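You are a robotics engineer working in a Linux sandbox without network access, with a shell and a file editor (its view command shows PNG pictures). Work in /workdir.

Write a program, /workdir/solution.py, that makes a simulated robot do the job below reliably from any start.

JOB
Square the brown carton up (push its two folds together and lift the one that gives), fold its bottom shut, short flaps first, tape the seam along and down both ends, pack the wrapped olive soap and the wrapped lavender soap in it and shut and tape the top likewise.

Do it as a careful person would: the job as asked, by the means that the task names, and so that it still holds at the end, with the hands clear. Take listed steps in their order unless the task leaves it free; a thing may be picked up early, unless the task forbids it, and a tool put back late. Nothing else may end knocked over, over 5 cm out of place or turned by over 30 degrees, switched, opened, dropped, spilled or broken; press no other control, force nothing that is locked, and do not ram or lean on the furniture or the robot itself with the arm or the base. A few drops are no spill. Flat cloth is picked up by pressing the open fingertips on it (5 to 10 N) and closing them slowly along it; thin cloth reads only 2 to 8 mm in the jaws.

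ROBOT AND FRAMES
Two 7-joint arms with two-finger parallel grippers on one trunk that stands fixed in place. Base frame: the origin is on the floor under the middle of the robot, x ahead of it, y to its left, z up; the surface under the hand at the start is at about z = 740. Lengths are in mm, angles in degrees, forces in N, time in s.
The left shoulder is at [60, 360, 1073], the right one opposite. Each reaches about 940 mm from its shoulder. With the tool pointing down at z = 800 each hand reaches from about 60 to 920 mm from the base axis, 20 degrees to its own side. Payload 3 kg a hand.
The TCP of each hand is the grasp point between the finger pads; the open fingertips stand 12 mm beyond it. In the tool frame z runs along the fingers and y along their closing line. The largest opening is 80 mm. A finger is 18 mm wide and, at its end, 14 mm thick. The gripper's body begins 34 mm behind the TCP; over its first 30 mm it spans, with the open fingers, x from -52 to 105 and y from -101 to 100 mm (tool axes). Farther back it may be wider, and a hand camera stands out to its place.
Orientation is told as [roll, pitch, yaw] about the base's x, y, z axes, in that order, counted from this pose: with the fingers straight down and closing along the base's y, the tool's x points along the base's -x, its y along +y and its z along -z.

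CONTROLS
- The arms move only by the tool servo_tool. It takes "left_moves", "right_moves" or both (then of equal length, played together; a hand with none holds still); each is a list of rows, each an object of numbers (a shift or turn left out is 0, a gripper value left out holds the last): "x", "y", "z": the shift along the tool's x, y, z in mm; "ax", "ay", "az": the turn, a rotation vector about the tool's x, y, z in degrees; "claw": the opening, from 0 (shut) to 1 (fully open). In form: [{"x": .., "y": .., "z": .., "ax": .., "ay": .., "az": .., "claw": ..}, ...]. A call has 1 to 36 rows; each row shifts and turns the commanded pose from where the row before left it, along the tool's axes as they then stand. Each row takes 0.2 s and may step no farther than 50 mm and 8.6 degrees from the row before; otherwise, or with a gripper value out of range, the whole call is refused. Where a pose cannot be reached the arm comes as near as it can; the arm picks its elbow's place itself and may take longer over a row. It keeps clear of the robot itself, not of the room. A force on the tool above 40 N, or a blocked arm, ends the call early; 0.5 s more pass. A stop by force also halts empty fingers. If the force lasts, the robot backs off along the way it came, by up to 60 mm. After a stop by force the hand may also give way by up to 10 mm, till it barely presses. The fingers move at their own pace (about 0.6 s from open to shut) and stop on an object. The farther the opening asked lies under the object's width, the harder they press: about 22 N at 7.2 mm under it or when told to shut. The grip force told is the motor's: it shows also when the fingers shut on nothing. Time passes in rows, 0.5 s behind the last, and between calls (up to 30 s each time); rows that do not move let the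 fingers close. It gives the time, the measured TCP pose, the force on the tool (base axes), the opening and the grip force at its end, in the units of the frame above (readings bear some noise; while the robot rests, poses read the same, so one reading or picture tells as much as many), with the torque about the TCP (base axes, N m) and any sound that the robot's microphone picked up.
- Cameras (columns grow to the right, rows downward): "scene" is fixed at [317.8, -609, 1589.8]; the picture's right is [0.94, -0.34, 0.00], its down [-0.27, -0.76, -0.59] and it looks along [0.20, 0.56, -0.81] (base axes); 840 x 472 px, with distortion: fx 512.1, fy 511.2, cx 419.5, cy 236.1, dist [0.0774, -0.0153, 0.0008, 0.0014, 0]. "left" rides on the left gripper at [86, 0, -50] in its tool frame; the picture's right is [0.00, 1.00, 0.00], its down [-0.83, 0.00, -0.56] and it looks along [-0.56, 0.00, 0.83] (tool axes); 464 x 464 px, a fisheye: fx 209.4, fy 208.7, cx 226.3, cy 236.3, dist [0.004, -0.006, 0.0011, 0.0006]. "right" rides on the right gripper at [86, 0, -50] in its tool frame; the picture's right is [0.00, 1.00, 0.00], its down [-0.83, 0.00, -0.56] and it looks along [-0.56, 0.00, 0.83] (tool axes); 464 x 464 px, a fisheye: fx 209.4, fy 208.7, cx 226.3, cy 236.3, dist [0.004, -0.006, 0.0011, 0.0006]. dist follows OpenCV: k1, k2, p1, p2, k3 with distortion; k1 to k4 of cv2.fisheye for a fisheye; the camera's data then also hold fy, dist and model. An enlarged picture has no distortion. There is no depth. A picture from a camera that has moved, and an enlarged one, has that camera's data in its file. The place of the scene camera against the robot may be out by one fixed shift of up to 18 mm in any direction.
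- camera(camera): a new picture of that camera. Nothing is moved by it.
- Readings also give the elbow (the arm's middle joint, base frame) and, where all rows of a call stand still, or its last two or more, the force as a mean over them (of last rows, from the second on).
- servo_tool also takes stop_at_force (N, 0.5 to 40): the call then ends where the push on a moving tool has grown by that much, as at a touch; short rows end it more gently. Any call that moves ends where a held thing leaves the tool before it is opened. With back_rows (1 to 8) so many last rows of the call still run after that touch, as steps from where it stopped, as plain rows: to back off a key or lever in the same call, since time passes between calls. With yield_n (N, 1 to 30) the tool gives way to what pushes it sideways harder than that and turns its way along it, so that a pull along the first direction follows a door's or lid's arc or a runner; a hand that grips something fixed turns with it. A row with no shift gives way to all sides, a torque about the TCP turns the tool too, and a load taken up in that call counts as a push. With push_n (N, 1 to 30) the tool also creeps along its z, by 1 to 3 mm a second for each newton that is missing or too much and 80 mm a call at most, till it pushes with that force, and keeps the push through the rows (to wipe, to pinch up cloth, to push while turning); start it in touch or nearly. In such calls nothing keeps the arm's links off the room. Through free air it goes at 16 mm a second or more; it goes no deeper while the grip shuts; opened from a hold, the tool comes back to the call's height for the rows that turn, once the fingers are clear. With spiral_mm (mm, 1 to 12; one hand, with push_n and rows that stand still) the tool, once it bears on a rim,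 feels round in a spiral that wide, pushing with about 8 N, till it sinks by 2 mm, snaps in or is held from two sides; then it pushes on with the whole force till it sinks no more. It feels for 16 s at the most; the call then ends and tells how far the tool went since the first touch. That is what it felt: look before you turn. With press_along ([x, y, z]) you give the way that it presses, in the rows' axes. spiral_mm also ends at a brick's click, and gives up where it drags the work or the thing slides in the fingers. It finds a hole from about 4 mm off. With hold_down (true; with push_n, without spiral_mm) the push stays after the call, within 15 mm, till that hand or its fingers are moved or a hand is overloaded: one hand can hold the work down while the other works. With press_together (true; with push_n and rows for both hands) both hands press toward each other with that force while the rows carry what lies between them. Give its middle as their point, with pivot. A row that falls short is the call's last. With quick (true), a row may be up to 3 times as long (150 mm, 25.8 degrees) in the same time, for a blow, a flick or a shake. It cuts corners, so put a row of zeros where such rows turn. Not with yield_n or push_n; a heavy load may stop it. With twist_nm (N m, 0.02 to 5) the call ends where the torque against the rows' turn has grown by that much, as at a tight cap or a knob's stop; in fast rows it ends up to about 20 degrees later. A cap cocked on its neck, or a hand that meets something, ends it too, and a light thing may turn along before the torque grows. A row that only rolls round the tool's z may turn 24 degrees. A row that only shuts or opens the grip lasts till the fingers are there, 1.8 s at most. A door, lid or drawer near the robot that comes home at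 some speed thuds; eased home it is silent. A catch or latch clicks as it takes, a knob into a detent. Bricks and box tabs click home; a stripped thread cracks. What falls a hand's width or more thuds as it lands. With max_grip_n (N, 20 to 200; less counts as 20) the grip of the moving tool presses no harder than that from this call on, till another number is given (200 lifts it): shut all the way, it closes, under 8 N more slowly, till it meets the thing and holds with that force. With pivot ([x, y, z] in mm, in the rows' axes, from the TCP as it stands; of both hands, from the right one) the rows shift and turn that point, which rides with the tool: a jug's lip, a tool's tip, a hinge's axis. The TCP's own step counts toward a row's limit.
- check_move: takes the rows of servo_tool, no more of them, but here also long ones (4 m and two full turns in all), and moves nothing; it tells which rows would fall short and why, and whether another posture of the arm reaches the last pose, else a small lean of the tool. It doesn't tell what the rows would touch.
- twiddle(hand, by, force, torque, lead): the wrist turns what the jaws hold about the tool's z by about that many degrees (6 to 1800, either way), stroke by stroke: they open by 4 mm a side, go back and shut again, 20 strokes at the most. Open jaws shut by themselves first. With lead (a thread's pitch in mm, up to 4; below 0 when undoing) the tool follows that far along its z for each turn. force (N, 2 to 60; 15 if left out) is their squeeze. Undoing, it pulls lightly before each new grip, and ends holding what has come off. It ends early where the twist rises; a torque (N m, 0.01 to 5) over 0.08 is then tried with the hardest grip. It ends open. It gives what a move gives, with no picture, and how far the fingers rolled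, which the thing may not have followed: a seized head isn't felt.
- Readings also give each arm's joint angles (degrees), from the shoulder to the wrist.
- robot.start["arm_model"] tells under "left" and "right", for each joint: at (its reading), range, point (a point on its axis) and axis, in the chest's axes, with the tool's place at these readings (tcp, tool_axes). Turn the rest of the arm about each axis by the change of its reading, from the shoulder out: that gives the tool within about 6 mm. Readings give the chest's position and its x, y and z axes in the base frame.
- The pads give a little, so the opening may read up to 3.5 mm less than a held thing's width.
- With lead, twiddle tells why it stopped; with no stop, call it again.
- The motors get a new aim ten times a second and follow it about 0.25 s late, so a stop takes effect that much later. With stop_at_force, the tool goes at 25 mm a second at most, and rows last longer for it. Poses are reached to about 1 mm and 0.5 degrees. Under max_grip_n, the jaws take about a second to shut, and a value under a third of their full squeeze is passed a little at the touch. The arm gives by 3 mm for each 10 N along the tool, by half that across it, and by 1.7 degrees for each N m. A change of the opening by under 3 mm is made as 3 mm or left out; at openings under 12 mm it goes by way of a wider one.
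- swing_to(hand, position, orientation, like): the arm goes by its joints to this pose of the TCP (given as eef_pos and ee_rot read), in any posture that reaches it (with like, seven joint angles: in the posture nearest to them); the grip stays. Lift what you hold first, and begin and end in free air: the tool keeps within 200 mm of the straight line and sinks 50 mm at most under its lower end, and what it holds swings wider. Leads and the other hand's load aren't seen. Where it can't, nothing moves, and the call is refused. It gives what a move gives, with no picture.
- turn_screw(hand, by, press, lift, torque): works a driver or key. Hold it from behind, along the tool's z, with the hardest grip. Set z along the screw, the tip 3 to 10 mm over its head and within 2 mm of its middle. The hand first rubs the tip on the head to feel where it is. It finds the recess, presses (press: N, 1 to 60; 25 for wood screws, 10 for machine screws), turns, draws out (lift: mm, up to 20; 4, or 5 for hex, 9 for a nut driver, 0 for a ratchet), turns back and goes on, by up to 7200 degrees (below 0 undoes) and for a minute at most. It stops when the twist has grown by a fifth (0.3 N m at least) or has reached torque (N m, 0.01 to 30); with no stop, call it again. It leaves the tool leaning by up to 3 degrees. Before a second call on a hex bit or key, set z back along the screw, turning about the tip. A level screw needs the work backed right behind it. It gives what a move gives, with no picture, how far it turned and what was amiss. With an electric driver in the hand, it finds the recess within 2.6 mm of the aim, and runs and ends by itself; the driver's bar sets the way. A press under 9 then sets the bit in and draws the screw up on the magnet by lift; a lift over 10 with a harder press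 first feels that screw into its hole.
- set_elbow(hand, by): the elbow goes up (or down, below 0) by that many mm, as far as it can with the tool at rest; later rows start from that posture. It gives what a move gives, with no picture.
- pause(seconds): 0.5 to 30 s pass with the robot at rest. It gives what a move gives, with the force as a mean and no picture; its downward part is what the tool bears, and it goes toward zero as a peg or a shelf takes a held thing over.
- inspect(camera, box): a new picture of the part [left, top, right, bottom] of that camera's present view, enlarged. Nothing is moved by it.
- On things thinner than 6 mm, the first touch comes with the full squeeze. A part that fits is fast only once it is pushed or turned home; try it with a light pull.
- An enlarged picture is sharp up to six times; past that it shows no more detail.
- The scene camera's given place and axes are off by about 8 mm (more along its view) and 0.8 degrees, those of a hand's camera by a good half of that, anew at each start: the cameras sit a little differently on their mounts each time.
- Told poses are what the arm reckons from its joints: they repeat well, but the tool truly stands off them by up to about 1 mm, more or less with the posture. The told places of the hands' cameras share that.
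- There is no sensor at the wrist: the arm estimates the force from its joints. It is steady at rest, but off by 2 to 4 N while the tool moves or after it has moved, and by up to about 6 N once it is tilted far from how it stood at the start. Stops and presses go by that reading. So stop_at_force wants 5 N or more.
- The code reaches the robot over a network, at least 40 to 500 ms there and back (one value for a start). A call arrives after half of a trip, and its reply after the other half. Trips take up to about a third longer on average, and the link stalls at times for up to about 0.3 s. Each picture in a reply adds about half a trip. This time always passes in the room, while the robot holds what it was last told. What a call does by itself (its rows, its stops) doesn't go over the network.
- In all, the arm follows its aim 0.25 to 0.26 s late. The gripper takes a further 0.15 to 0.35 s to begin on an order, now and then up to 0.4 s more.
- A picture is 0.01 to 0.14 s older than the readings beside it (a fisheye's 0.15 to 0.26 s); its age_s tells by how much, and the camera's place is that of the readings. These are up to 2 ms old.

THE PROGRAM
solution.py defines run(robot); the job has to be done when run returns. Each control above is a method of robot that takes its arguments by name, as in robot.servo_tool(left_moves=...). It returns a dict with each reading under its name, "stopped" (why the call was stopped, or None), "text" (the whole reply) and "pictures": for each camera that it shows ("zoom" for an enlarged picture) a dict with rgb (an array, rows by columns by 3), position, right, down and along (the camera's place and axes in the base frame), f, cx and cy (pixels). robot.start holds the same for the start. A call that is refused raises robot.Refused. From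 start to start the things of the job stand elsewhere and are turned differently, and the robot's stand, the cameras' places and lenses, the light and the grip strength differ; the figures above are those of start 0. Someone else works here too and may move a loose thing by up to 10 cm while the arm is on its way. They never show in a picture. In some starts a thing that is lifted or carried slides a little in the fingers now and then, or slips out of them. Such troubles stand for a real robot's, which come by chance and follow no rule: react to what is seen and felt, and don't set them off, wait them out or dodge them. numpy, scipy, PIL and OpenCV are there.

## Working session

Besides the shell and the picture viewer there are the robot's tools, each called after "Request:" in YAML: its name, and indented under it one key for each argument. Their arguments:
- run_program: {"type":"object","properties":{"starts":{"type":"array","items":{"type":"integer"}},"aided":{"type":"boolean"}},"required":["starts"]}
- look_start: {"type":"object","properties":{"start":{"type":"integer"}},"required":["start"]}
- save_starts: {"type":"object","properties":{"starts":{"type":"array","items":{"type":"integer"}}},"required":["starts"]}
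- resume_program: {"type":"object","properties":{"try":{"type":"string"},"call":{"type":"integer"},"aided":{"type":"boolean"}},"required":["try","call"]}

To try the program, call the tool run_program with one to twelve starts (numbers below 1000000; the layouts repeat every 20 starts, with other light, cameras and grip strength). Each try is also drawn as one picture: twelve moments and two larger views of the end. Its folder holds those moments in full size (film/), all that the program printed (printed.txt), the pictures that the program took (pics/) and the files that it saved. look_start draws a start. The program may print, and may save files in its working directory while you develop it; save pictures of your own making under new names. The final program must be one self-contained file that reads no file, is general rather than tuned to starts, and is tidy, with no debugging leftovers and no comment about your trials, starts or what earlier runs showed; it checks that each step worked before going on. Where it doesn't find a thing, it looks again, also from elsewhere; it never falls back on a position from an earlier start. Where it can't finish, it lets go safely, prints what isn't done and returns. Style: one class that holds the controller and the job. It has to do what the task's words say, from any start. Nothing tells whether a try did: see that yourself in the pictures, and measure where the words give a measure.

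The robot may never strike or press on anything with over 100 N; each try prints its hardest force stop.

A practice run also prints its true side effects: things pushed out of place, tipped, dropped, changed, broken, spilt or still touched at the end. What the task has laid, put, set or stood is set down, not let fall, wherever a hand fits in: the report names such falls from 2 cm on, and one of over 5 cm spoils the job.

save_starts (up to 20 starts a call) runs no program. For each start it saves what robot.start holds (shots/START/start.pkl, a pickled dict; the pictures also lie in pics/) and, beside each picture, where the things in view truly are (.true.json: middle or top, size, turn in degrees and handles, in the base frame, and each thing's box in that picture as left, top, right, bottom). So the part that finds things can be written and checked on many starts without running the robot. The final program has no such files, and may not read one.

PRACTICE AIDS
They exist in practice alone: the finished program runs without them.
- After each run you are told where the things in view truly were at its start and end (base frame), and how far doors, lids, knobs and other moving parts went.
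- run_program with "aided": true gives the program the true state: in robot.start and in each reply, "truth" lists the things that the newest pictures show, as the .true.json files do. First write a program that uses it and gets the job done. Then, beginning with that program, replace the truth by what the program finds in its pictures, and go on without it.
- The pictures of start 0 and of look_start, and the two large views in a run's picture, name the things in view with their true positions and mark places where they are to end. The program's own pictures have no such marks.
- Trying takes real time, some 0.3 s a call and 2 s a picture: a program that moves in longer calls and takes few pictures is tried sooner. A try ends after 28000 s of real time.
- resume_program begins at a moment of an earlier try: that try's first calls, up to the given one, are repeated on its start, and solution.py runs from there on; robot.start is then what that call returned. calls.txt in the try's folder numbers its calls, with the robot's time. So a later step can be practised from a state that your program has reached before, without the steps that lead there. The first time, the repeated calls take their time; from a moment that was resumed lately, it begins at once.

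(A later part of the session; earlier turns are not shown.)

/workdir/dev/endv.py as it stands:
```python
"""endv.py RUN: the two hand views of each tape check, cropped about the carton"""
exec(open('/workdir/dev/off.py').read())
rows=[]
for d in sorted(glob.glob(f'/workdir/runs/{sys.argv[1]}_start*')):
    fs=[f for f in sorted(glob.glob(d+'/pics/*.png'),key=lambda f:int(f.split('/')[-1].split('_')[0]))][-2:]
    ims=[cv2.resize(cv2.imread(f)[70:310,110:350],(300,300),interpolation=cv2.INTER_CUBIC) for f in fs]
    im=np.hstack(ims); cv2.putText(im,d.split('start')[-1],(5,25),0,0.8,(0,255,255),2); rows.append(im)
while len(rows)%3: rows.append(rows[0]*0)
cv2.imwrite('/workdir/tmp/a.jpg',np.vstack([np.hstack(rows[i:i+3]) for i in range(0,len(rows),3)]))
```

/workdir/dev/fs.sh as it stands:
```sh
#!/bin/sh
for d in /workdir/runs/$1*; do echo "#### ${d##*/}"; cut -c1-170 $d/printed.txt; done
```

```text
truly, at the end (base frame, mm): brown carton middle [534.0, 54.0, 792.0], turned -173.0 degrees; brown carton right top flap middle [449.0, 121.0, 839.0], turned to 90.0 degrees (shut 90.0, open 0.0); brown carton left top flap middle [595.0, 138.0, 839.0], turned to 90.0 degrees (shut 90.0, open 0.0); brown carton front top flap middle [529.0, 92.0, 843.0], turned to 90.3 degrees (shut 90.0, open 0.0); brown carton back top flap middle [515.0, 168.0, 843.0], turned to 90.3 degrees (shut 90.0, open 0.0); brown carton right wall middle [411.0, 116.0, 792.0], turned to 88.1 degrees (shut 90.0, open 0.0); brown carton left wall middle [633.0, 144.0, 792.0], turned to 88.1 degrees (shut 90.0, open 0.0); brown carton back wall middle [510.0, 206.0, 792.0], turned to 91.9 degrees (shut 90.0, open 0.0)
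truly, parts that move: brown carton back wall turns from 90 (shut) to 0 (open) degrees: 178 at the start, 45.2 to 178 on the way, 91.9 at the end; brown carton back bottom flap turns from 90 (shut) to 0 (open) degrees: 0 at the start, -82.1 to 90.3 on the way, 90 at the end; brown carton back top flap turns from 90 (shut) to 0 (open) degrees: 0 at the start, -83.5 to 90.3 on the way, 90.3 at the end; brown carton front bottom flap turns from 90 (shut) to 0 (open) degrees: 0 at the start, -82.2 to 90.3 on the way, 90 at the end; brown carton left wall turns from 90 (shut) to 0 (open) degrees: 2 at the start, 2 to 134.8 on the way, 88.1 at the end; brown carton left bottom flap turns from 90 (shut) to 0 (open) degrees: 0 at the start, 0 to 169.7 on the way, 89.7 at the end; brown carton front top flap turns from 90 (shut) to 0 (open) degrees: 0 at the start, -82.1 to 90.3 on the way, 90.3 at the end; brown carton left top flap turns from 90 (shut) to 0 (open) degrees: 0 at the start, 0 to 163.5 on the way, 90 at the end
Trying again, as the gun has slid in the fingers.
Trying again, as the right hand does not get through.
The carton is packed and taped shut.

start 136: the program ran to its end; ended at 904 s after 471 calls; force stops 0; side effects: none; picture: runs/080_start136/film.png
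truly, at the start (base frame, mm): brown carton middle [588.0, -148.0, 742.0], turned -34.0 degrees; wrapped olive soap middle [490.0, 58.0, 760.0], turned 132.0 degrees; brown carton inside top [563.0, -185.0, 818.0], turned -34.0 degrees; wrapped lavender soap middle [744.0, 211.0, 760.0], turned 32.0 degrees; brown carton left bottom flap middle [511.0, -199.0, 748.0], turned to 0.0 degrees (shut 90.0, open 0.0); brown carton front bottom flap middle [538.0, -222.0, 742.0], turned to 0.0 degrees (shut 90.0, open 0.0); brown carton left wall middle [559.0, -129.0, 748.0], turned to 2.0 degrees (shut 90.0, open 0.0); brown carton back bottom flap middle [662.0, -306.0, 751.0], turned to 0.0 degrees (shut 90.0, open 0.0); brown carton left top flap middle [606.0, -58.0, 748.0], turned to 0.0 degrees (shut 90.0, open 0.0); brown carton front top flap middle [638.0, -75.0, 742.0], turned to 0.0 degrees (shut 90.0, open 0.0); brown carton back wall middle [712.0, -232.0, 751.0], turned to 178.0 degrees (shut 90.0, open 0.0); brown carton back top flap middle [762.0, -159.0, 751.0], turned to 0.0 degrees (shut 90.0, open 0.0); red tape gun middle [639.0, -536.0, 769.0], turned 10.0 degrees
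truly, at the end (base frame, mm): brown carton middle [571.0, 34.0, 792.0], turned -176.0 degrees; brown carton left top flap middle [637.0, 115.0, 839.0], turned to 90.0 degrees (shut 90.0, open 0.0); brown carton right top flap middle [489.0, 106.0, 839.0], turned to 90.0 degrees (shut 90.0, open 0.0); brown carton front top flap middle [568.0, 72.0, 843.0], turned to 90.3 degrees (shut 90.0, open 0.0); brown carton back top flap middle [558.0, 148.0, 843.0], turned to 90.3 degrees (shut 90.0, open 0.0); brown carton left wall middle [674.0, 119.0, 792.0], turned to 88.0 degrees (shut 90.0, open 0.0); brown carton right wall middle [451.0, 102.0, 792.0], turned to 88.0 degrees (shut 90.0, open 0.0); brown carton back wall middle [555.0, 187.0, 792.0], turned to 92.0 degrees (shut 90.0, open 0.0)
truly, parts that move: brown carton left bottom flap turns from 90 (shut) to 0 (open) degrees: 0 at the start, 0 to 163.9 on the way, 89.7 at the end; brown carton front bottom flap turns from 90 (shut) to 0 (open) degrees: 0 at the start, -80.6 to 90.3 on the way, 90 at the end; brown carton left wall turns from 90 (shut) to 0 (open) degrees: 2 at the start, 2 to 134.8 on the way, 88 at the end; brown carton back bottom flap turns from 90 (shut) to 0 (open) degrees: 0 at the start, -81 to 90.3 on the way, 90 at the end; brown carton left top flap turns from 90 (shut) to 0 (open) degrees: 0 at the start, 0 to 167.4 on the way, 90 at the end; brown carton front top flap turns from 90 (shut) to 0 (open) degrees: 0 at the start, -80.5 to 90.3 on the way, 90.3 at the end; brown carton back wall turns from 90 (shut) to 0 (open) degrees: 178 at the start, 45.2 to 178 on the way, 92 at the end; brown carton back top flap turns from 90 (shut) to 0 (open) degrees: 0 at the start, -82.4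 to 90.3 on the way, 90.3 at the end
Trying again, as the gun has slid in the fingers.
Trying again, as the gun has slid in the fingers.
The carton is packed and taped shut.

start 137: the program ran to its end; ended at 854 s after 379 calls; force stops 0; side effects: none; picture: runs/080_start137/film.png
truly, at the start (base frame, mm): brown carton middle [496.0, -128.0, 742.0], turned -87.0 degrees; wrapped olive soap middle [491.0, 109.0, 760.0], turned 112.0 degrees; brown carton inside top [452.0, -131.0, 818.0], turned -87.0 degrees; wrapped lavender soap middle [618.0, 106.0, 760.0], turned -31.0 degrees; brown carton back wall middle [505.0, -278.0, 751.0], turned to 178.0 degrees (shut 90.0, open 0.0); brown carton back bottom flap middle [416.0, -283.0, 751.0], turned to 0.0 degrees (shut 90.0, open 0.0); brown carton front bottom flap middle [408.0, -133.0, 742.0], turned to 0.0 degrees (shut 90.0, open 0.0); brown carton back top flap middle [593.0, -273.0, 751.0], turned to 0.0 degrees (shut 90.0, open 0.0); brown carton left wall middle [495.0, -93.0, 748.0], turned to 2.0 degrees (shut 90.0, open 0.0); brown carton left bottom flap middle [410.0, -98.0, 748.0], turned to 0.0 degrees (shut 90.0, open 0.0); brown carton front top flap middle [585.0, -124.0, 742.0], turned to 0.0 degrees (shut 90.0, open 0.0); brown carton left top flap middle [579.0, -89.0, 748.0], turned to 0.0 degrees (shut 90.0, open 0.0); red tape gun middle [589.0, -536.0, 769.0], turned 10.0 degrees
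truly, at the end (base frame, mm): brown carton middle [569.0, 31.0, 792.0], turned -175.0 degrees; brown carton left top flap middle [633.0, 112.0, 839.0], turned to 90.0 degrees (shut 90.0, open 0.0); brown carton right top flap middle [486.0, 102.0, 839.0], turned to 90.0 degrees (shut 90.0, open 0.0); brown carton left wall middle [671.0, 117.0, 792.0], turned to 87.4 degrees (shut 90.0, open 0.0); brown carton back top flap middle [553.0, 145.0, 843.0], turned to 90.3 degrees (shut 90.0, open 0.0); brown carton front top flap middle [566.0, 69.0, 843.0], turned to 90.3 degrees (shut 90.0, open 0.0); brown carton right wall middle [448.0, 97.0, 792.0], turned to 87.4 degrees (shut 90.0, open 0.0); brown carton back wall middle [549.0, 183.0, 792.0], turned to 92.6 degrees (shut 90.0, open 0.0); leaflet middle [872.0, -126.0, 873.0], turned -109.0 degrees
truly, parts that move: brown carton back wall turns from 90 (shut) to 0 (open) degrees: 178 at the start, 45.2 to 178 on the way, 92.6 at the end; brown carton back bottom flap turns from 90 (shut) to 0 (open) degrees: 0 at the start, -81 to 90.3 on the way, 90 at the end; brown carton front bottom flap turns from 90 (shut) to 0 (open) degrees: 0 at the start, -81.5 to 90.3 on the way, 90 at the end; brown carton back top flap turns from 90 (shut) to 0 (open) degrees: 0 at the start, -83 to 90.3 on the way, 90.3 at the end; brown carton left wall turns from 90 (shut) to 0 (open) degrees: 2 at the start, 2 to 134.8 on the way, 87.4 at the end; brown carton left bottom flap turns from 90 (shut) to 0 (open) degrees: 0 at the start, 0 to 167.8 on the way, 89.7 at the end; brown carton front top flap turns from 90 (shut) to 0 (open) degrees: 0 at the start, -81.4 to 90.3 on the way, 90.3 at the end; brown carton left top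 flap turns from 90 (shut) to 0 (open) degrees: 0 at the start, 0 to 166.6 on the way, 90 at the end
The carton is packed and taped shut.

start 138: the program ran to its end; ended at 1199 s after 546 calls; force stops 0; side effects: none; picture: runs/080_start138/film.png
truly, at the start (base frame, mm): brown carton middle [592.0, -258.0, 742.0], turned -82.0 degrees; wrapped olive soap middle [493.0, 34.0, 760.0], turned -84.0 degrees; brown carton inside top [548.0, -264.0, 818.0], turned -82.0 degrees; wrapped lavender soap middle [698.0, 42.0, 760.0], turned 47.0 degrees; brown carton back bottom flap middle [524.0, -419.0, 751.0], turned to 0.0 degrees (shut 90.0, open 0.0); brown carton front bottom flap middle [504.0, -270.0, 742.0], turned to 0.0 degrees (shut 90.0, open 0.0); brown carton left bottom flap middle [503.0, -235.0, 748.0], turned to 0.0 degrees (shut 90.0, open 0.0); brown carton right bottom flap middle [533.0, -453.0, 744.0], turned to -0.0 degrees (shut 90.0, open 0.0); brown carton back wall middle [612.0, -407.0, 751.0], turned to 178.0 degrees (shut 90.0, open 0.0); brown carton left wall middle [588.0, -224.0, 748.0], turned to 2.0 degrees (shut 90.0, open 0.0); brown carton right wall middle [617.0, -442.0, 744.0], turned to 2.0 degrees (shut 90.0, open 0.0); brown carton back top flap middle [700.0, -395.0, 751.0], turned to 0.0 degrees (shut 90.0, open 0.0); brown carton front top flap middle [680.0, -247.0, 742.0], turned to 0.0 degrees (shut 90.0, open 0.0); brown carton left top flap middle [672.0, -212.0, 748.0], turned to 0.0 degrees (shut 90.0, open 0.0); brown carton right top flap middle [701.0, -431.0, 744.0], turned to -0.0 degrees (shut 90.0, open 0.0); red tape gun middle [639.0, -636.0, 769.0], turned 10.0 degrees
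truly, at the end (base frame, mm): brown carton middle [552.0, 7.0, 792.0], turned 180.0 degrees; brown carton left top flap middle [622.0, 82.0, 839.0], turned to 90.0 degrees (shut 90.0, open 0.0); brown carton right top flap middle [475.0, 86.0, 839.0], turned to 90.0 degrees (shut 90.0, open 0.0); brown carton back top flap middle [546.0, 123.0, 843.0], turned to 90.3 degrees (shut 90.0, open 0.0); brown carton left wall middle [660.0, 84.0, 792.0], turned to 87.5 degrees (shut 90.0, open 0.0); brown carton front top flap middle [552.0, 45.0, 843.0], turned to 90.3 degrees (shut 90.0, open 0.0); brown carton right wall middle [437.0, 84.0, 792.0], turned to 87.5 degrees (shut 90.0, open 0.0); brown carton back wall middle [546.0, 161.0, 792.0], turned to 92.5 degrees (shut 90.0, open 0.0); brown carton front bottom flap middle [552.0, 45.0, 742.0], turned to 90.0 degrees (shut 90.0, open 0.0)
truly, parts that move: brown carton back bottom flap turns from 90 (shut) to 0 (open) degrees: 0 at the start, -82.2 to 90.3 on the way, 90 at the end; brown carton front bottom flap turns from 90 (shut) to 0 (open) degrees: 0 at the start, -82 to 90.3 on the way, 90 at the end; brown carton left bottom flap turns from 90 (shut) to 0 (open) degrees: 0 at the start, 0 to 169.6 on the way, 89.7 at the end; brown carton right bottom flap turns from 90 (shut) to 0 (open) degrees: -0 at the start, -0 to 166.2 on the way, 89.7 at the end; brown carton back wall turns from 90 (shut) to 0 (open) degrees: 178 at the start, 45.1 to 178 on the way, 92.5 at the end; brown carton left wall turns from 90 (shut) to 0 (open) degrees: 2 at the start, 2 to 134.9 on the way, 87.5 at the end; brown carton right wall turns from 90 (shut) to 0 (open) degrees: 2 at the start, 2 to 134.9 on the way,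 87.5 at the end; brown carton back top flap turns from 90 (shut) to 0 (open) degrees: 0 at the start, -114.8 to 90.3 on the way, 90.3 at the end
Trying again, as the fingers lose the soap.
The carton is packed and taped shut.

start 139: the program ran to its end; ended at 1057 s after 526 calls; force stops 0; side effects: none; picture: runs/080_start139/film.png
truly, at the start (base frame, mm): brown carton middle [343.0, -5.0, 742.0], turned -92.0 degrees; wrapped olive soap middle [578.0, 201.0, 760.0], turned 100.0 degrees; brown carton inside top [298.0, -4.0, 818.0], turned -92.0 degrees; wrapped lavender soap middle [444.0, 174.0, 760.0], turned -167.0 degrees; brown carton back top flap middle [426.0, -159.0, 751.0], turned to 0.0 degrees (shut 90.0, open 0.0); brown carton back wall middle [337.0, -155.0, 751.0], turned to 178.0 degrees (shut 90.0, open 0.0); brown carton front top flap middle [432.0, -9.0, 742.0], turned to 0.0 degrees (shut 90.0, open 0.0); brown carton left top flap middle [429.0, 26.0, 748.0], turned to 0.0 degrees (shut 90.0, open 0.0); leaflet middle [829.0, -21.0, 873.0], turned -75.0 degrees; red tape gun middle [489.0, -486.0, 769.0], turned 10.0 degrees; brown carton left wall middle [344.0, 30.0, 748.0], turned to 2.0 degrees (shut 90.0, open 0.0); brown carton back bottom flap middle [248.0, -151.0, 751.0], turned to 0.0 degrees (shut 90.0, open 0.0); brown carton left bottom flap middle [260.0, 33.0, 748.0], turned to 0.0 degrees (shut 90.0, open 0.0)
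truly, at the end (base frame, mm): brown carton middle [488.0, 104.0, 792.0], turned -169.0 degrees; brown carton left top flap middle [544.0, 192.0, 839.0], turned to 90.0 degrees (shut 90.0, open 0.0); brown carton right top flap middle [399.0, 166.0, 839.0], turned to 90.0 degrees (shut 90.0, open 0.0); brown carton back top flap middle [462.0, 216.0, 843.0], turned to 90.3 degrees (shut 90.0, open 0.0); brown carton front top flap middle [481.0, 141.0, 843.0], turned to 90.3 degrees (shut 90.0, open 0.0); brown carton left wall middle [581.0, 200.0, 792.0], turned to 88.1 degrees (shut 90.0, open 0.0); brown carton right wall middle [362.0, 158.0, 792.0], turned to 88.1 degrees (shut 90.0, open 0.0); brown carton back wall middle [455.0, 254.0, 792.0], turned to 91.9 degrees (shut 90.0, open 0.0)
truly, parts that move: brown carton back top flap turns from 90 (shut) to 0 (open) degrees: 0 at the start, -82.4 to 90.3 on the way, 90.3 at the end; brown carton back wall turns from 90 (shut) to 0 (open) degrees: 178 at the start, 45.3 to 178 on the way, 91.9 at the end; brown carton front top flap turns from 90 (shut) to 0 (open) degrees: 0 at the start, -80.5 to 90.3 on the way, 90.3 at the end; brown carton left top flap turns from 90 (shut) to 0 (open) degrees: 0 at the start, 0 to 165.7 on the way, 90 at the end; brown carton left wall turns from 90 (shut) to 0 (open) degrees: 2 at the start, 2 to 134.7 on the way, 88.1 at the end; brown carton back bottom flap turns from 90 (shut) to 0 (open) degrees: 0 at the start, -80.1 to 90.3 on the way, 90 at the end; brown carton left bottom flap turns from 90 (shut) to 0 (open) degrees: 0 at the start, 0 to 165.6 on the way, 89.7 at the end; brown carton right top flap turns from 90 (shut) to 0 (open) degrees: -0 at the start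, -0 to 166.1 on the way, 90 at the end
Trying again, as the gun has slid in the fingers.
The carton is packed and taped shut.

start 140: the program ran to its end; ended at 798 s after 424 calls; force stops 0; side effects: none; picture: runs/080_start140/film.png
truly, at the start (base frame, mm): brown carton middle [425.0, -111.0, 742.0], turned -85.0 degrees; wrapped olive soap middle [424.0, 80.0, 760.0], turned 91.0 degrees; brown carton inside top [381.0, -115.0, 818.0], turned -85.0 degrees; wrapped lavender soap middle [569.0, 50.0, 760.0], turned -17.0 degrees; brown carton back top flap middle [527.0, -252.0, 751.0], turned to 0.0 degrees (shut 90.0, open 0.0); brown carton right top flap middle [527.0, -287.0, 744.0], turned to -0.0 degrees (shut 90.0, open 0.0); brown carton back wall middle [439.0, -260.0, 751.0], turned to 178.0 degrees (shut 90.0, open 0.0); brown carton right wall middle [442.0, -295.0, 744.0], turned to 2.0 degrees (shut 90.0, open 0.0); brown carton front top flap middle [514.0, -103.0, 742.0], turned to 0.0 degrees (shut 90.0, open 0.0); brown carton left top flap middle [507.0, -68.0, 748.0], turned to 0.0 degrees (shut 90.0, open 0.0); brown carton back bottom flap middle [350.0, -268.0, 751.0], turned to 0.0 degrees (shut 90.0, open 0.0); brown carton left wall middle [422.0, -76.0, 748.0], turned to 2.0 degrees (shut 90.0, open 0.0); brown carton right bottom flap middle [358.0, -303.0, 744.0], turned to -0.0 degrees (shut 90.0, open 0.0); brown carton front bottom flap middle [337.0, -119.0, 742.0], turned to 0.0 degrees (shut 90.0, open 0.0); brown carton left bottom flap middle [338.0, -83.0, 748.0], turned to 0.0 degrees (shut 90.0, open 0.0); leaflet middle [916.0, -199.0, 873.0], turned -92.0 degrees
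truly, at the end (base frame, mm): brown carton middle [570.0, 34.0, 792.0], turned -175.0 degrees; brown carton left top flap middle [635.0, 115.0, 839.0], turned to 90.0 degrees (shut 90.0, open 0.0); brown carton right top flap middle [488.0, 106.0, 839.0], turned to 90.0 degrees (shut 90.0, open 0.0); brown carton back top flap middle [556.0, 149.0, 843.0], turned to 90.3 degrees (shut 90.0, open 0.0); brown carton front top flap middle [567.0, 72.0, 843.0], turned to 90.3 degrees (shut 90.0, open 0.0); brown carton left wall middle [673.0, 120.0, 792.0], turned to 88.1 degrees (shut 90.0, open 0.0); brown carton right wall middle [450.0, 101.0, 792.0], turned to 88.1 degrees (shut 90.0, open 0.0); brown carton back wall middle [553.0, 187.0, 792.0], turned to 91.9 degrees (shut 90.0, open 0.0)
truly, parts that move: brown carton back top flap turns from 90 (shut) to 0 (open) degrees: 0 at the start, -83.6 to 90.3 on the way, 90.3 at the end; brown carton right top flap turns from 90 (shut) to 0 (open) degrees: -0 at the start, -0 to 167.5 on the way, 90 at the end; brown carton back wall turns from 90 (shut) to 0 (open) degrees: 178 at the start, 45.5 to 178 on the way, 91.9 at the end; brown carton right wall turns from 90 (shut) to 0 (open) degrees: 2 at the start, 2 to 134.5 on the way, 88.1 at the end; brown carton front top flap turns from 90 (shut) to 0 (open) degrees: 0 at the start, -81.5 to 90.3 on the way, 90.3 at the end; brown carton left top flap turns from 90 (shut) to 0 (open) degrees: 0 at the start, 0 to 166.7 on the way, 90 at the end; brown carton back bottom flap turns from 90 (shut) to 0 (open) degrees: 0 at the start, -81.4 to 90.3 on the way, 90 at the end; brown carton left wall turns from 90 (shut) to 0 (open) degrees: 2 at the start, 2 to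 134.5 on the way, 88.1 at the end
The carton is packed and taped shut.

start 141: the program ran to its end; ended at 870 s after 400 calls; force stops 0; side effects: none; picture: runs/080_start141/film.png
truly, at the start (base frame, mm): brown carton middle [647.0, -207.0, 742.0], turned 110.0 degrees; wrapped olive soap middle [586.0, 151.0, 760.0], turned 123.0 degrees; brown carton inside top [689.0, -192.0, 818.0], turned 110.0 degrees; wrapped lavender soap middle [733.0, 171.0, 760.0], turned 41.0 degrees; brown carton left top flap middle [579.0, -269.0, 748.0], turned to 0.0 degrees (shut 90.0, open 0.0); brown carton front top flap middle [564.0, -238.0, 742.0], turned to 0.0 degrees (shut 90.0, open 0.0); brown carton left wall middle [659.0, -240.0, 748.0], turned to 2.0 degrees (shut 90.0, open 0.0); brown carton back top flap middle [513.0, -97.0, 751.0], turned to 0.0 degrees (shut 90.0, open 0.0); brown carton right top flap middle [504.0, -62.0, 744.0], turned to -0.0 degrees (shut 90.0, open 0.0); brown carton back wall middle [596.0, -66.0, 751.0], turned to 178.0 degrees (shut 90.0, open 0.0); brown carton left bottom flap middle [739.0, -212.0, 748.0], turned to 0.0 degrees (shut 90.0, open 0.0); brown carton front bottom flap middle [731.0, -177.0, 742.0], turned to 0.0 degrees (shut 90.0, open 0.0); brown carton right wall middle [584.0, -33.0, 744.0], turned to 2.0 degrees (shut 90.0, open 0.0); red tape gun middle [689.0, -536.0, 769.0], turned 10.0 degrees; brown carton back bottom flap middle [680.0, -36.0, 751.0], turned to 0.0 degrees (shut 90.0, open 0.0)
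truly, at the end (base frame, mm): brown carton middle [579.0, 32.0, 792.0], turned -176.0 degrees; brown carton left top flap middle [644.0, 113.0, 839.0], turned to 90.0 degrees (shut 90.0, open 0.0); brown carton right top flap middle [496.0, 104.0, 839.0], turned to 90.1 degrees (shut 90.0, open 0.0); brown carton back top flap middle [564.0, 147.0, 843.0], turned to 90.3 degrees (shut 90.0, open 0.0); brown carton left wall middle [682.0, 117.0, 792.0], turned to 87.8 degrees (shut 90.0, open 0.0); brown carton front top flap middle [576.0, 70.0, 843.0], turned to 90.3 degrees (shut 90.0, open 0.0); brown carton right wall middle [459.0, 100.0, 792.0], turned to 87.8 degrees (shut 90.0, open 0.0); brown carton back wall middle [561.0, 185.0, 792.0], turned to 92.2 degrees (shut 90.0, open 0.0); brown carton front bottom flap middle [576.0, 70.0, 742.0], turned to 90.0 degrees (shut 90.0, open 0.0)
truly, parts that move: brown carton left top flap turns from 90 (shut) to 0 (open) degrees: 0 at the start, 0 to 165 on the way, 90 at the end; brown carton front top flap turns from 90 (shut) to 0 (open) degrees: 0 at the start, -82.6 to 90.3 on the way, 90.3 at the end; brown carton left wall turns from 90 (shut) to 0 (open) degrees: 2 at the start, 2 to 134.9 on the way, 87.8 at the end; brown carton back top flap turns from 90 (shut) to 0 (open) degrees: 0 at the start, -83.2 to 90.3 on the way, 90.3 at the end; brown carton right top flap turns from 90 (shut) to 0 (open) degrees: -0 at the start, -0 to 170.3 on the way, 90.1 at the end; brown carton back wall turns from 90 (shut) to 0 (open) degrees: 178 at the start, 45.1 to 178 on the way, 92.2 at the end; brown carton left bottom flap turns from 90 (shut) to 0 (open) degrees: 0 at the start, 0 to 165.8 on the way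, 89.7 at the end; brown carton front bottom flap turns from 90 (shut) to 0 (open) degrees: 0 at the start, -81.4 to 90.3 on the way, 90 at the end
The carton is packed and taped shut.

start 142: the program ran to its end; ended at 442 s after 256 calls; force stops 0; side effects: none; picture: runs/080_start142/film.png
truly, at the start (base frame, mm): brown carton middle [429.0, -122.0, 742.0], turned -79.0 degrees; wrapped olive soap middle [454.0, 96.0, 760.0], turned -77.0 degrees; brown carton inside top [385.0, -130.0, 818.0], turned -79.0 degrees; wrapped lavender soap middle [667.0, 69.0, 760.0], turned -112.0 degrees; brown carton back wall middle [458.0, -269.0, 751.0], turned to 178.0 degrees (shut 90.0, open 0.0); brown carton back top flap middle [545.0, -252.0, 751.0], turned to 0.0 degrees (shut 90.0, open 0.0); brown carton back bottom flap middle [371.0, -286.0, 751.0], turned to 0.0 degrees (shut 90.0, open 0.0); brown carton front top flap middle [516.0, -104.0, 742.0], turned to 0.0 degrees (shut 90.0, open 0.0); brown carton left wall middle [422.0, -87.0, 748.0], turned to 2.0 degrees (shut 90.0, open 0.0); brown carton front bottom flap middle [342.0, -139.0, 742.0], turned to 0.0 degrees (shut 90.0, open 0.0); brown carton left top flap middle [506.0, -71.0, 748.0], turned to 0.0 degrees (shut 90.0, open 0.0); brown carton left bottom flap middle [339.0, -103.0, 748.0], turned to 0.0 degrees (shut 90.0, open 0.0); red tape gun middle [589.0, -586.0, 769.0], turned 10.0 degrees; leaflet middle [898.0, -183.0, 873.0], turned -108.0 degrees
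truly, at the end (base frame, mm): brown carton middle [551.0, 35.0, 866.0], turned 11.0 degrees; wrapped olive soap middle [668.0, 360.0, 760.0], turned 0.0 degrees; brown carton inside top [536.0, 110.0, 911.0], turned 11.0 degrees; wrapped lavender soap middle [773.0, 240.0, 760.0], turned 0.0 degrees; brown carton front bottom flap middle [545.0, 65.0, 940.0], turned to 53.2 degrees (shut 90.0, open 0.0); brown carton back bottom flap middle [534.0, 157.0, 940.0], turned to 53.2 degrees (shut 90.0, open 0.0); brown carton left bottom flap middle [467.0, 95.0, 914.0], turned to 88.8 degrees (shut 90.0, open 0.0); brown carton right bottom flap middle [612.0, 126.0, 914.0], turned to 88.8 degrees (shut 90.0, open 0.0); brown carton back wall middle [528.0, 187.0, 866.0], turned to 92.5 degrees (shut 90.0, open 0.0); brown carton left wall middle [430.0, 90.0, 866.0], turned to 87.5 degrees (shut 90.0, open 0.0); brown carton right wall middle [649.0, 132.0, 866.0], turned to 87.5 degrees (shut 90.0, open 0.0); brown carton front top flap middle [551.0, 36.0, 778.0], turned to 0.9 degrees (shut 90.0, open 0.0); brown carton left top flap middle [430.0, 90.0, 782.0], turned to 0.0 degrees (shut 90.0, open 0.0); brown carton back top flap middle [528.0, 186.0, 778.0], turned to 0.7 degrees (shut 90.0, open 0.0); brown carton right top flap middle [649.0, 132.0, 782.0], turned to 0.0 degrees (shut 90.0, open 0.0)
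truly, parts that move: brown carton back wall turns from 90 (shut) to 0 (open) degrees: 178 at the start, 45 to 178 on the way, 92.5 at the end; brown carton back top flap turns from 90 (shut) to 0 (open) degrees: 0 at the start, -0.2 to 2.9 on the way, 0.7 at the end; brown carton back bottom flap turns from 90 (shut) to 0 (open) degrees: 0 at the start, -82 to 90.3 on the way, 53.2 at the end; brown carton front top flap turns from 90 (shut) to 0 (open) degrees: 0 at the start, -1.7 to 1.7 on the way, 0.9 at the end; brown carton left wall turns from 90 (shut) to 0 (open) degrees: 2 at the start, 2 to 135 on the way, 87.5 at the end; brown carton front bottom flap turns from 90 (shut) to 0 (open) degrees: 0 at the start, -82.7 to 90.3 on the way, 53.2 at the end; brown carton left top flap turns from 90 (shut) to 0 (open) degrees: 0 at the start, 0 to 0 on the way, 0 at the end; brown carton left bottom flap turns from 90 (shut) to 0 (open) degrees: 0 at the start, 0 to 163.7 on the way, 88.8 at the end
Trying again, as the long flaps do not fold in.
Trying again, as the long flaps do not fold in.
Trying again, as the long flaps do not fold in.
Trying again, as the long flaps do not fold in.
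Trying again, as the long flaps do not fold in.
Stopping, as the long flaps do not fold in. Not done: folding the bottom shut, taping the bottom, turning the carton over, packing the soaps, folding the top shut, taping the top.

start 143: the program ran to its end; ended at 865 s after 379 calls; force stops 0; side effects: none; picture: runs/080_start143/film.png
truly, at the start (base frame, mm): brown carton middle [635.0, -75.0, 742.0], turned -90.0 degrees; wrapped olive soap middle [596.0, 251.0, 760.0], turned 125.0 degrees; brown carton inside top [590.0, -75.0, 818.0], turned -90.0 degrees; wrapped lavender soap middle [749.0, 149.0, 760.0], turned -112.0 degrees; brown carton back wall middle [635.0, -225.0, 751.0], turned to 178.0 degrees (shut 90.0, open 0.0); brown carton back bottom flap middle [546.0, -225.0, 751.0], turned to 0.0 degrees (shut 90.0, open 0.0); brown carton back top flap middle [724.0, -225.0, 751.0], turned to 0.0 degrees (shut 90.0, open 0.0); red tape gun middle [689.0, -486.0, 769.0], turned 10.0 degrees; brown carton front bottom flap middle [546.0, -75.0, 742.0], turned to 0.0 degrees (shut 90.0, open 0.0); brown carton front top flap middle [724.0, -75.0, 742.0], turned to 0.0 degrees (shut 90.0, open 0.0); brown carton left wall middle [635.0, -40.0, 748.0], turned to 2.0 degrees (shut 90.0, open 0.0); brown carton left bottom flap middle [550.0, -40.0, 748.0], turned to 0.0 degrees (shut 90.0, open 0.0); brown carton left top flap middle [720.0, -40.0, 748.0], turned to 0.0 degrees (shut 90.0, open 0.0); leaflet middle [994.0, -150.0, 873.0], turned -90.0 degrees
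truly, at the end (base frame, mm): brown carton middle [581.0, 31.0, 792.0], turned -175.0 degrees; brown carton left top flap middle [646.0, 112.0, 839.0], turned to 90.0 degrees (shut 90.0, open 0.0); brown carton right top flap middle [499.0, 102.0, 839.0], turned to 90.0 degrees (shut 90.0, open 0.0); brown carton back top flap middle [566.0, 146.0, 843.0], turned to 90.3 degrees (shut 90.0, open 0.0); brown carton left wall middle [684.0, 117.0, 792.0], turned to 87.9 degrees (shut 90.0, open 0.0); brown carton front top flap middle [578.0, 69.0, 843.0], turned to 90.3 degrees (shut 90.0, open 0.0); brown carton right wall middle [461.0, 98.0, 792.0], turned to 87.9 degrees (shut 90.0, open 0.0); brown carton back wall middle [563.0, 184.0, 792.0], turned to 92.1 degrees (shut 90.0, open 0.0)
truly, parts that move: brown carton back wall turns from 90 (shut) to 0 (open) degrees: 178 at the start, 45.1 to 178 on the way, 92.1 at the end; brown carton back bottom flap turns from 90 (shut) to 0 (open) degrees: 0 at the start, -81.5 to 90.3 on the way, 90 at the end; brown carton back top flap turns from 90 (shut) to 0 (open) degrees: 0 at the start, -83 to 90.3 on the way, 90.3 at the end; brown carton front bottom flap turns from 90 (shut) to 0 (open) degrees: 0 at the start, -82.1 to 90.3 on the way, 90 at the end; brown carton front top flap turns from 90 (shut) to 0 (open) degrees: 0 at the start, -81.7 to 90.3 on the way, 90.3 at the end; brown carton left wall turns from 90 (shut) to 0 (open) degrees: 2 at the start, 2 to 134.9 on the way, 87.9 at the end; brown carton left bottom flap turns from 90 (shut) to 0 (open) degrees: 0 at the start, 0 to 165.8 on the way, 89.7 at the end; brown carton left top flap turns from 90 (shut) to 0 (open) degrees: 0 at the start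, 0 to 168.2 on the way, 90 at the end
The carton is packed and taped shut.
```

```bash
cd /workdir && cp solution.py tmp/final_080.py && rm -rf tmp/src_080 && cp -r src tmp/src_080 && python3 dev/endv.py 080; sh dev/fs.sh 080; grep -n "def " solution.py | awk -F'def ' '{printf "%s%s; ", $1, $2}' | sed 's/  */ /g' | cut -c1-6000
```

```text
#### 080_start132
The carton is packed and taped shut.
#### 080_start133
The carton is packed and taped shut.
#### 080_start134
The carton is packed and taped shut.
#### 080_start135
Trying again, as the gun has slid in the fingers.
Trying again, as the right hand does not get through.
The carton is packed and taped shut.
#### 080_start136
Trying again, as the gun has slid in the fingers.
Trying again, as the gun has slid in the fingers.
The carton is packed and taped shut.
#### 080_start137
The carton is packed and taped shut.
#### 080_start138
Trying again, as the fingers lose the soap.
The carton is packed and taped shut.
#### 080_start139
Trying again, as the gun has slid in the fingers.
The carton is packed and taped shut.
#### 080_start140
The carton is packed and taped shut.
#### 080_start141
The carton is packed and taped shut.
#### 080_start142
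Trying again, as the long flaps do not fold in.
Trying again, as the long flaps do not fold in.
Trying again, as the long flaps do not fold in.
Trying again, as the long flaps do not fold in.
Trying again, as the long flaps do not fold in.
Stopping, as the long flaps do not fold in. Not done: folding the bottom shut, taping the bottom, turning the carton over, packing the soaps, folding the top shut, taping
#### 080_start143
The carton is packed and taped shut.
43:vec(*values):; 47:unit(v):; 51:rot(axis, degrees):; 55:sin(degrees):; 59:cos(degrees):; 63:wrap(angle, period=360):; 67:heading(v):; 71:angle_between(a, b):; 75:axes(z, x):; 82:down(yaw):; 86:wrist_yaw(hand, rotation):; 91:leaning(hand, degrees):; 96:level(roll):; 101:raised(pose, height):; 105:tip(point, rotation, offset=FINGERTIP):; 110:stretched(hand, point, rotation, offset=FINGERTIP):; 116:overhead(hand, point, height):; 122:placed(place, points, z=TABLE):; 128:block(xs, ys, zs):; 132:disc(x, y, radius, zs):; 136:flat_shape(place):; 142:tube_shape(place):; 149:standing_shape(place, rim, left=90, right=90, short=90, skew=0):; 165:soap_shape(place, width=SOAP[1], height=SOAP[2], foot=TABLE):; 172:gun_parts():; 180:gun_pose(place, roll=0, pitch=0):; 186:gun_shape(place):; 191:pixels(view, points):; 201:sample(view, points, layer):; 208:likeness(chroma, names):; 216:map_points(z):; 220:cells(points):; 226:footprint(parts):; 234:depth(mask):; 239:room(field, place, xs, ys):; 246:blobs(mask):; 253:long_axis(points):; 262: __init__(self, robot):; 278: call(self, control, **arguments):; 286: pose(self, hand):; 290: force(self, hand):; 293: squeeze(self):; 297: width(self, hand):; 300: grips(self, hand):; 304: move(self, left=None, right=None, step=35, loaded=False, opening=None, again=True, **options):; 337: rows(track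, opening):; 346: go(self, hand, *way, **options):; 349: both(self, pairs, **options):; 352: glide(self, hand, pose, **options):; 358: swing(self, hand, pose, elbow_out=0):; 372: feel(self, hand, *way, force, **options):; 378: shifted(self, hand, *shift):; 382: lifted(self, hand, z):; 386: jaws(self, opening, *hands):; 390: need(condition, trouble):; 396: look(self, *hands):; 401: view(self, hand, picture):; 419: mounted(view, error):; 425: calibrate(self, views):; 444: misses(errors):; 464: fit(views, colours, shape, guess, steps, plain=0):; 483: outlines(values):; 493: cost(values):; 509: plan(views, colours, z):; 517: patches(self, views, colours, z, bridge=1):; 523: find_flat(self, views):; 539: find_soap(self, views, name, yaw=-60, foot=TABLE):; 559: find_gun(self, views):; 573: spot_gun(self, views):; 585: find_fallen_gun(self, views, near):; 587: best(guesses):; 590: around(lie, part):; 599: overview(self, count=1):; 609: survey(self):; 628: map_table(self, views):; 642: choose_spot(self):; 644: merit(place):; 654: choose_parking(self, name, packing):; 668: merit(place):; 684: hover(self, hand, place, ahead=0, height=220, tilt=15):; 688: search(self, hand, find, last, ahead=0, retrieve=None):; 702: rise(self):; 709: park(self, hand):; 712: see_soap(self, name):; 716: soap_grip(self, name, place, tilt, foot=TABLE):; 722: pick_soap(self, name, tilt):; 736: let_go(self, hand, opening, rise):; 740: put_down(self, hand):; 745: set_soap(self, name, place, tilt, height):; 756: park_soap(self, name, packing=False):; 773: park_soaps(self):; 775: finger_room(name):; 786: see_flat(self):; 797: route_flat(self, start):; 803: route(via, spacing):; 809: merit(via):; 817: slide_flat(self):; 834: pressing(places, height):; 847: watch(self, middle, height):; 853: see_tube(self):;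 868: see_lying(self):; 873: square_up(self):; 881: stop(push, angle):; 885: fold(push, angle, press, lean=None):; 890: folds(push, angle, press=0):; 918: fit_standing(self, views):; 927: see_standing(self):; 945: pinch(self, middle, half, yaw, roll, tilt=0):; 951: take_carton(self, middle, half, yaw, roll):; 960: leave_carton(self, middle, half, yaw, roll, tilt=0):; 968: stand_on_top(self):; 979: off_spot(self):; 982: steer(self):; 986: by_flap(place, height=0):; 999: regain(self):; 1001: flanking(place, across, height, lean):; 1021: at(self, along, across, height):; 1025: mirrored(self, across, height, lean, along=0):; 1029: spread_long_flaps(self):; 1033: pushing(angle, along):; 1046: fold_short_flaps(self):; 1051: fingers(out, height):; 1055: stroking(angle):; 1067: fold_long_flaps(self):; 1073: pushing(angle):; 1092: fold_flaps(self):; 1094: attempt():; 1105: gun_grip(self, place, height=0):; 1108: see_gun(self):; 1111: from_carton(self, point):; 1117: hand_for(self, point):; 1123: retrieve_gun(self):; 1148: drag_gun_clear(self, origin, turn):; 1150: merit(shift):; 1167: take_handle(self, hand, point, rotation):; 1177: lift_gun_over(self, origin, turn):; 1189: lay_gun_flat(self, origin, turn):; 1202: hanging(along, height, pitch=0, roll=0):; 1218: pick_gun(self):; 1225: handle_gap(self):; 1232: roller(self, along, height, lean, across=0, tilt=0):; 1238: standing_up(self):; 1243: lying_beside(self):; 1248: carry_gun(self, start, turn_at, goal):; 1253: lay_gun(self, start):; 1259: return_gun(self):; 1283: holding(self, along, across, height):; 1287: hold_flaps(self, along, height):; 1293: roll(self, points, lean, step, paying_out=False):; 1299: roll_tape(self, tail):; 1318: cut_tape(self, height):; 1328: lay_tape(self):; 1343: withdraw_gun(self):; 1349: check_tape(self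):; 1356: contrast(view, line):; 1366: tape(self):; 1367: attempt():; 1374: start_again():; 1382: turn_over(self):; 1392: packed(self, name, floor):; 1403: crosswise(self, name, foot):; 1407: lay_soap(self, name, floor):; 1415: pack_soap(self, name, floor):; 1423: centre_soap(self, name, floor):; 1441: make_way(self):; 1448: pack(self):; 1449: pack_next():; 1453: put_back():; 1473: persist(self, step, recover=None, tries=4):; 1486: shut_bottom(self):; 1491: clear_hands(self):; 1502: work(self):; 1522:run(robot):; 
```

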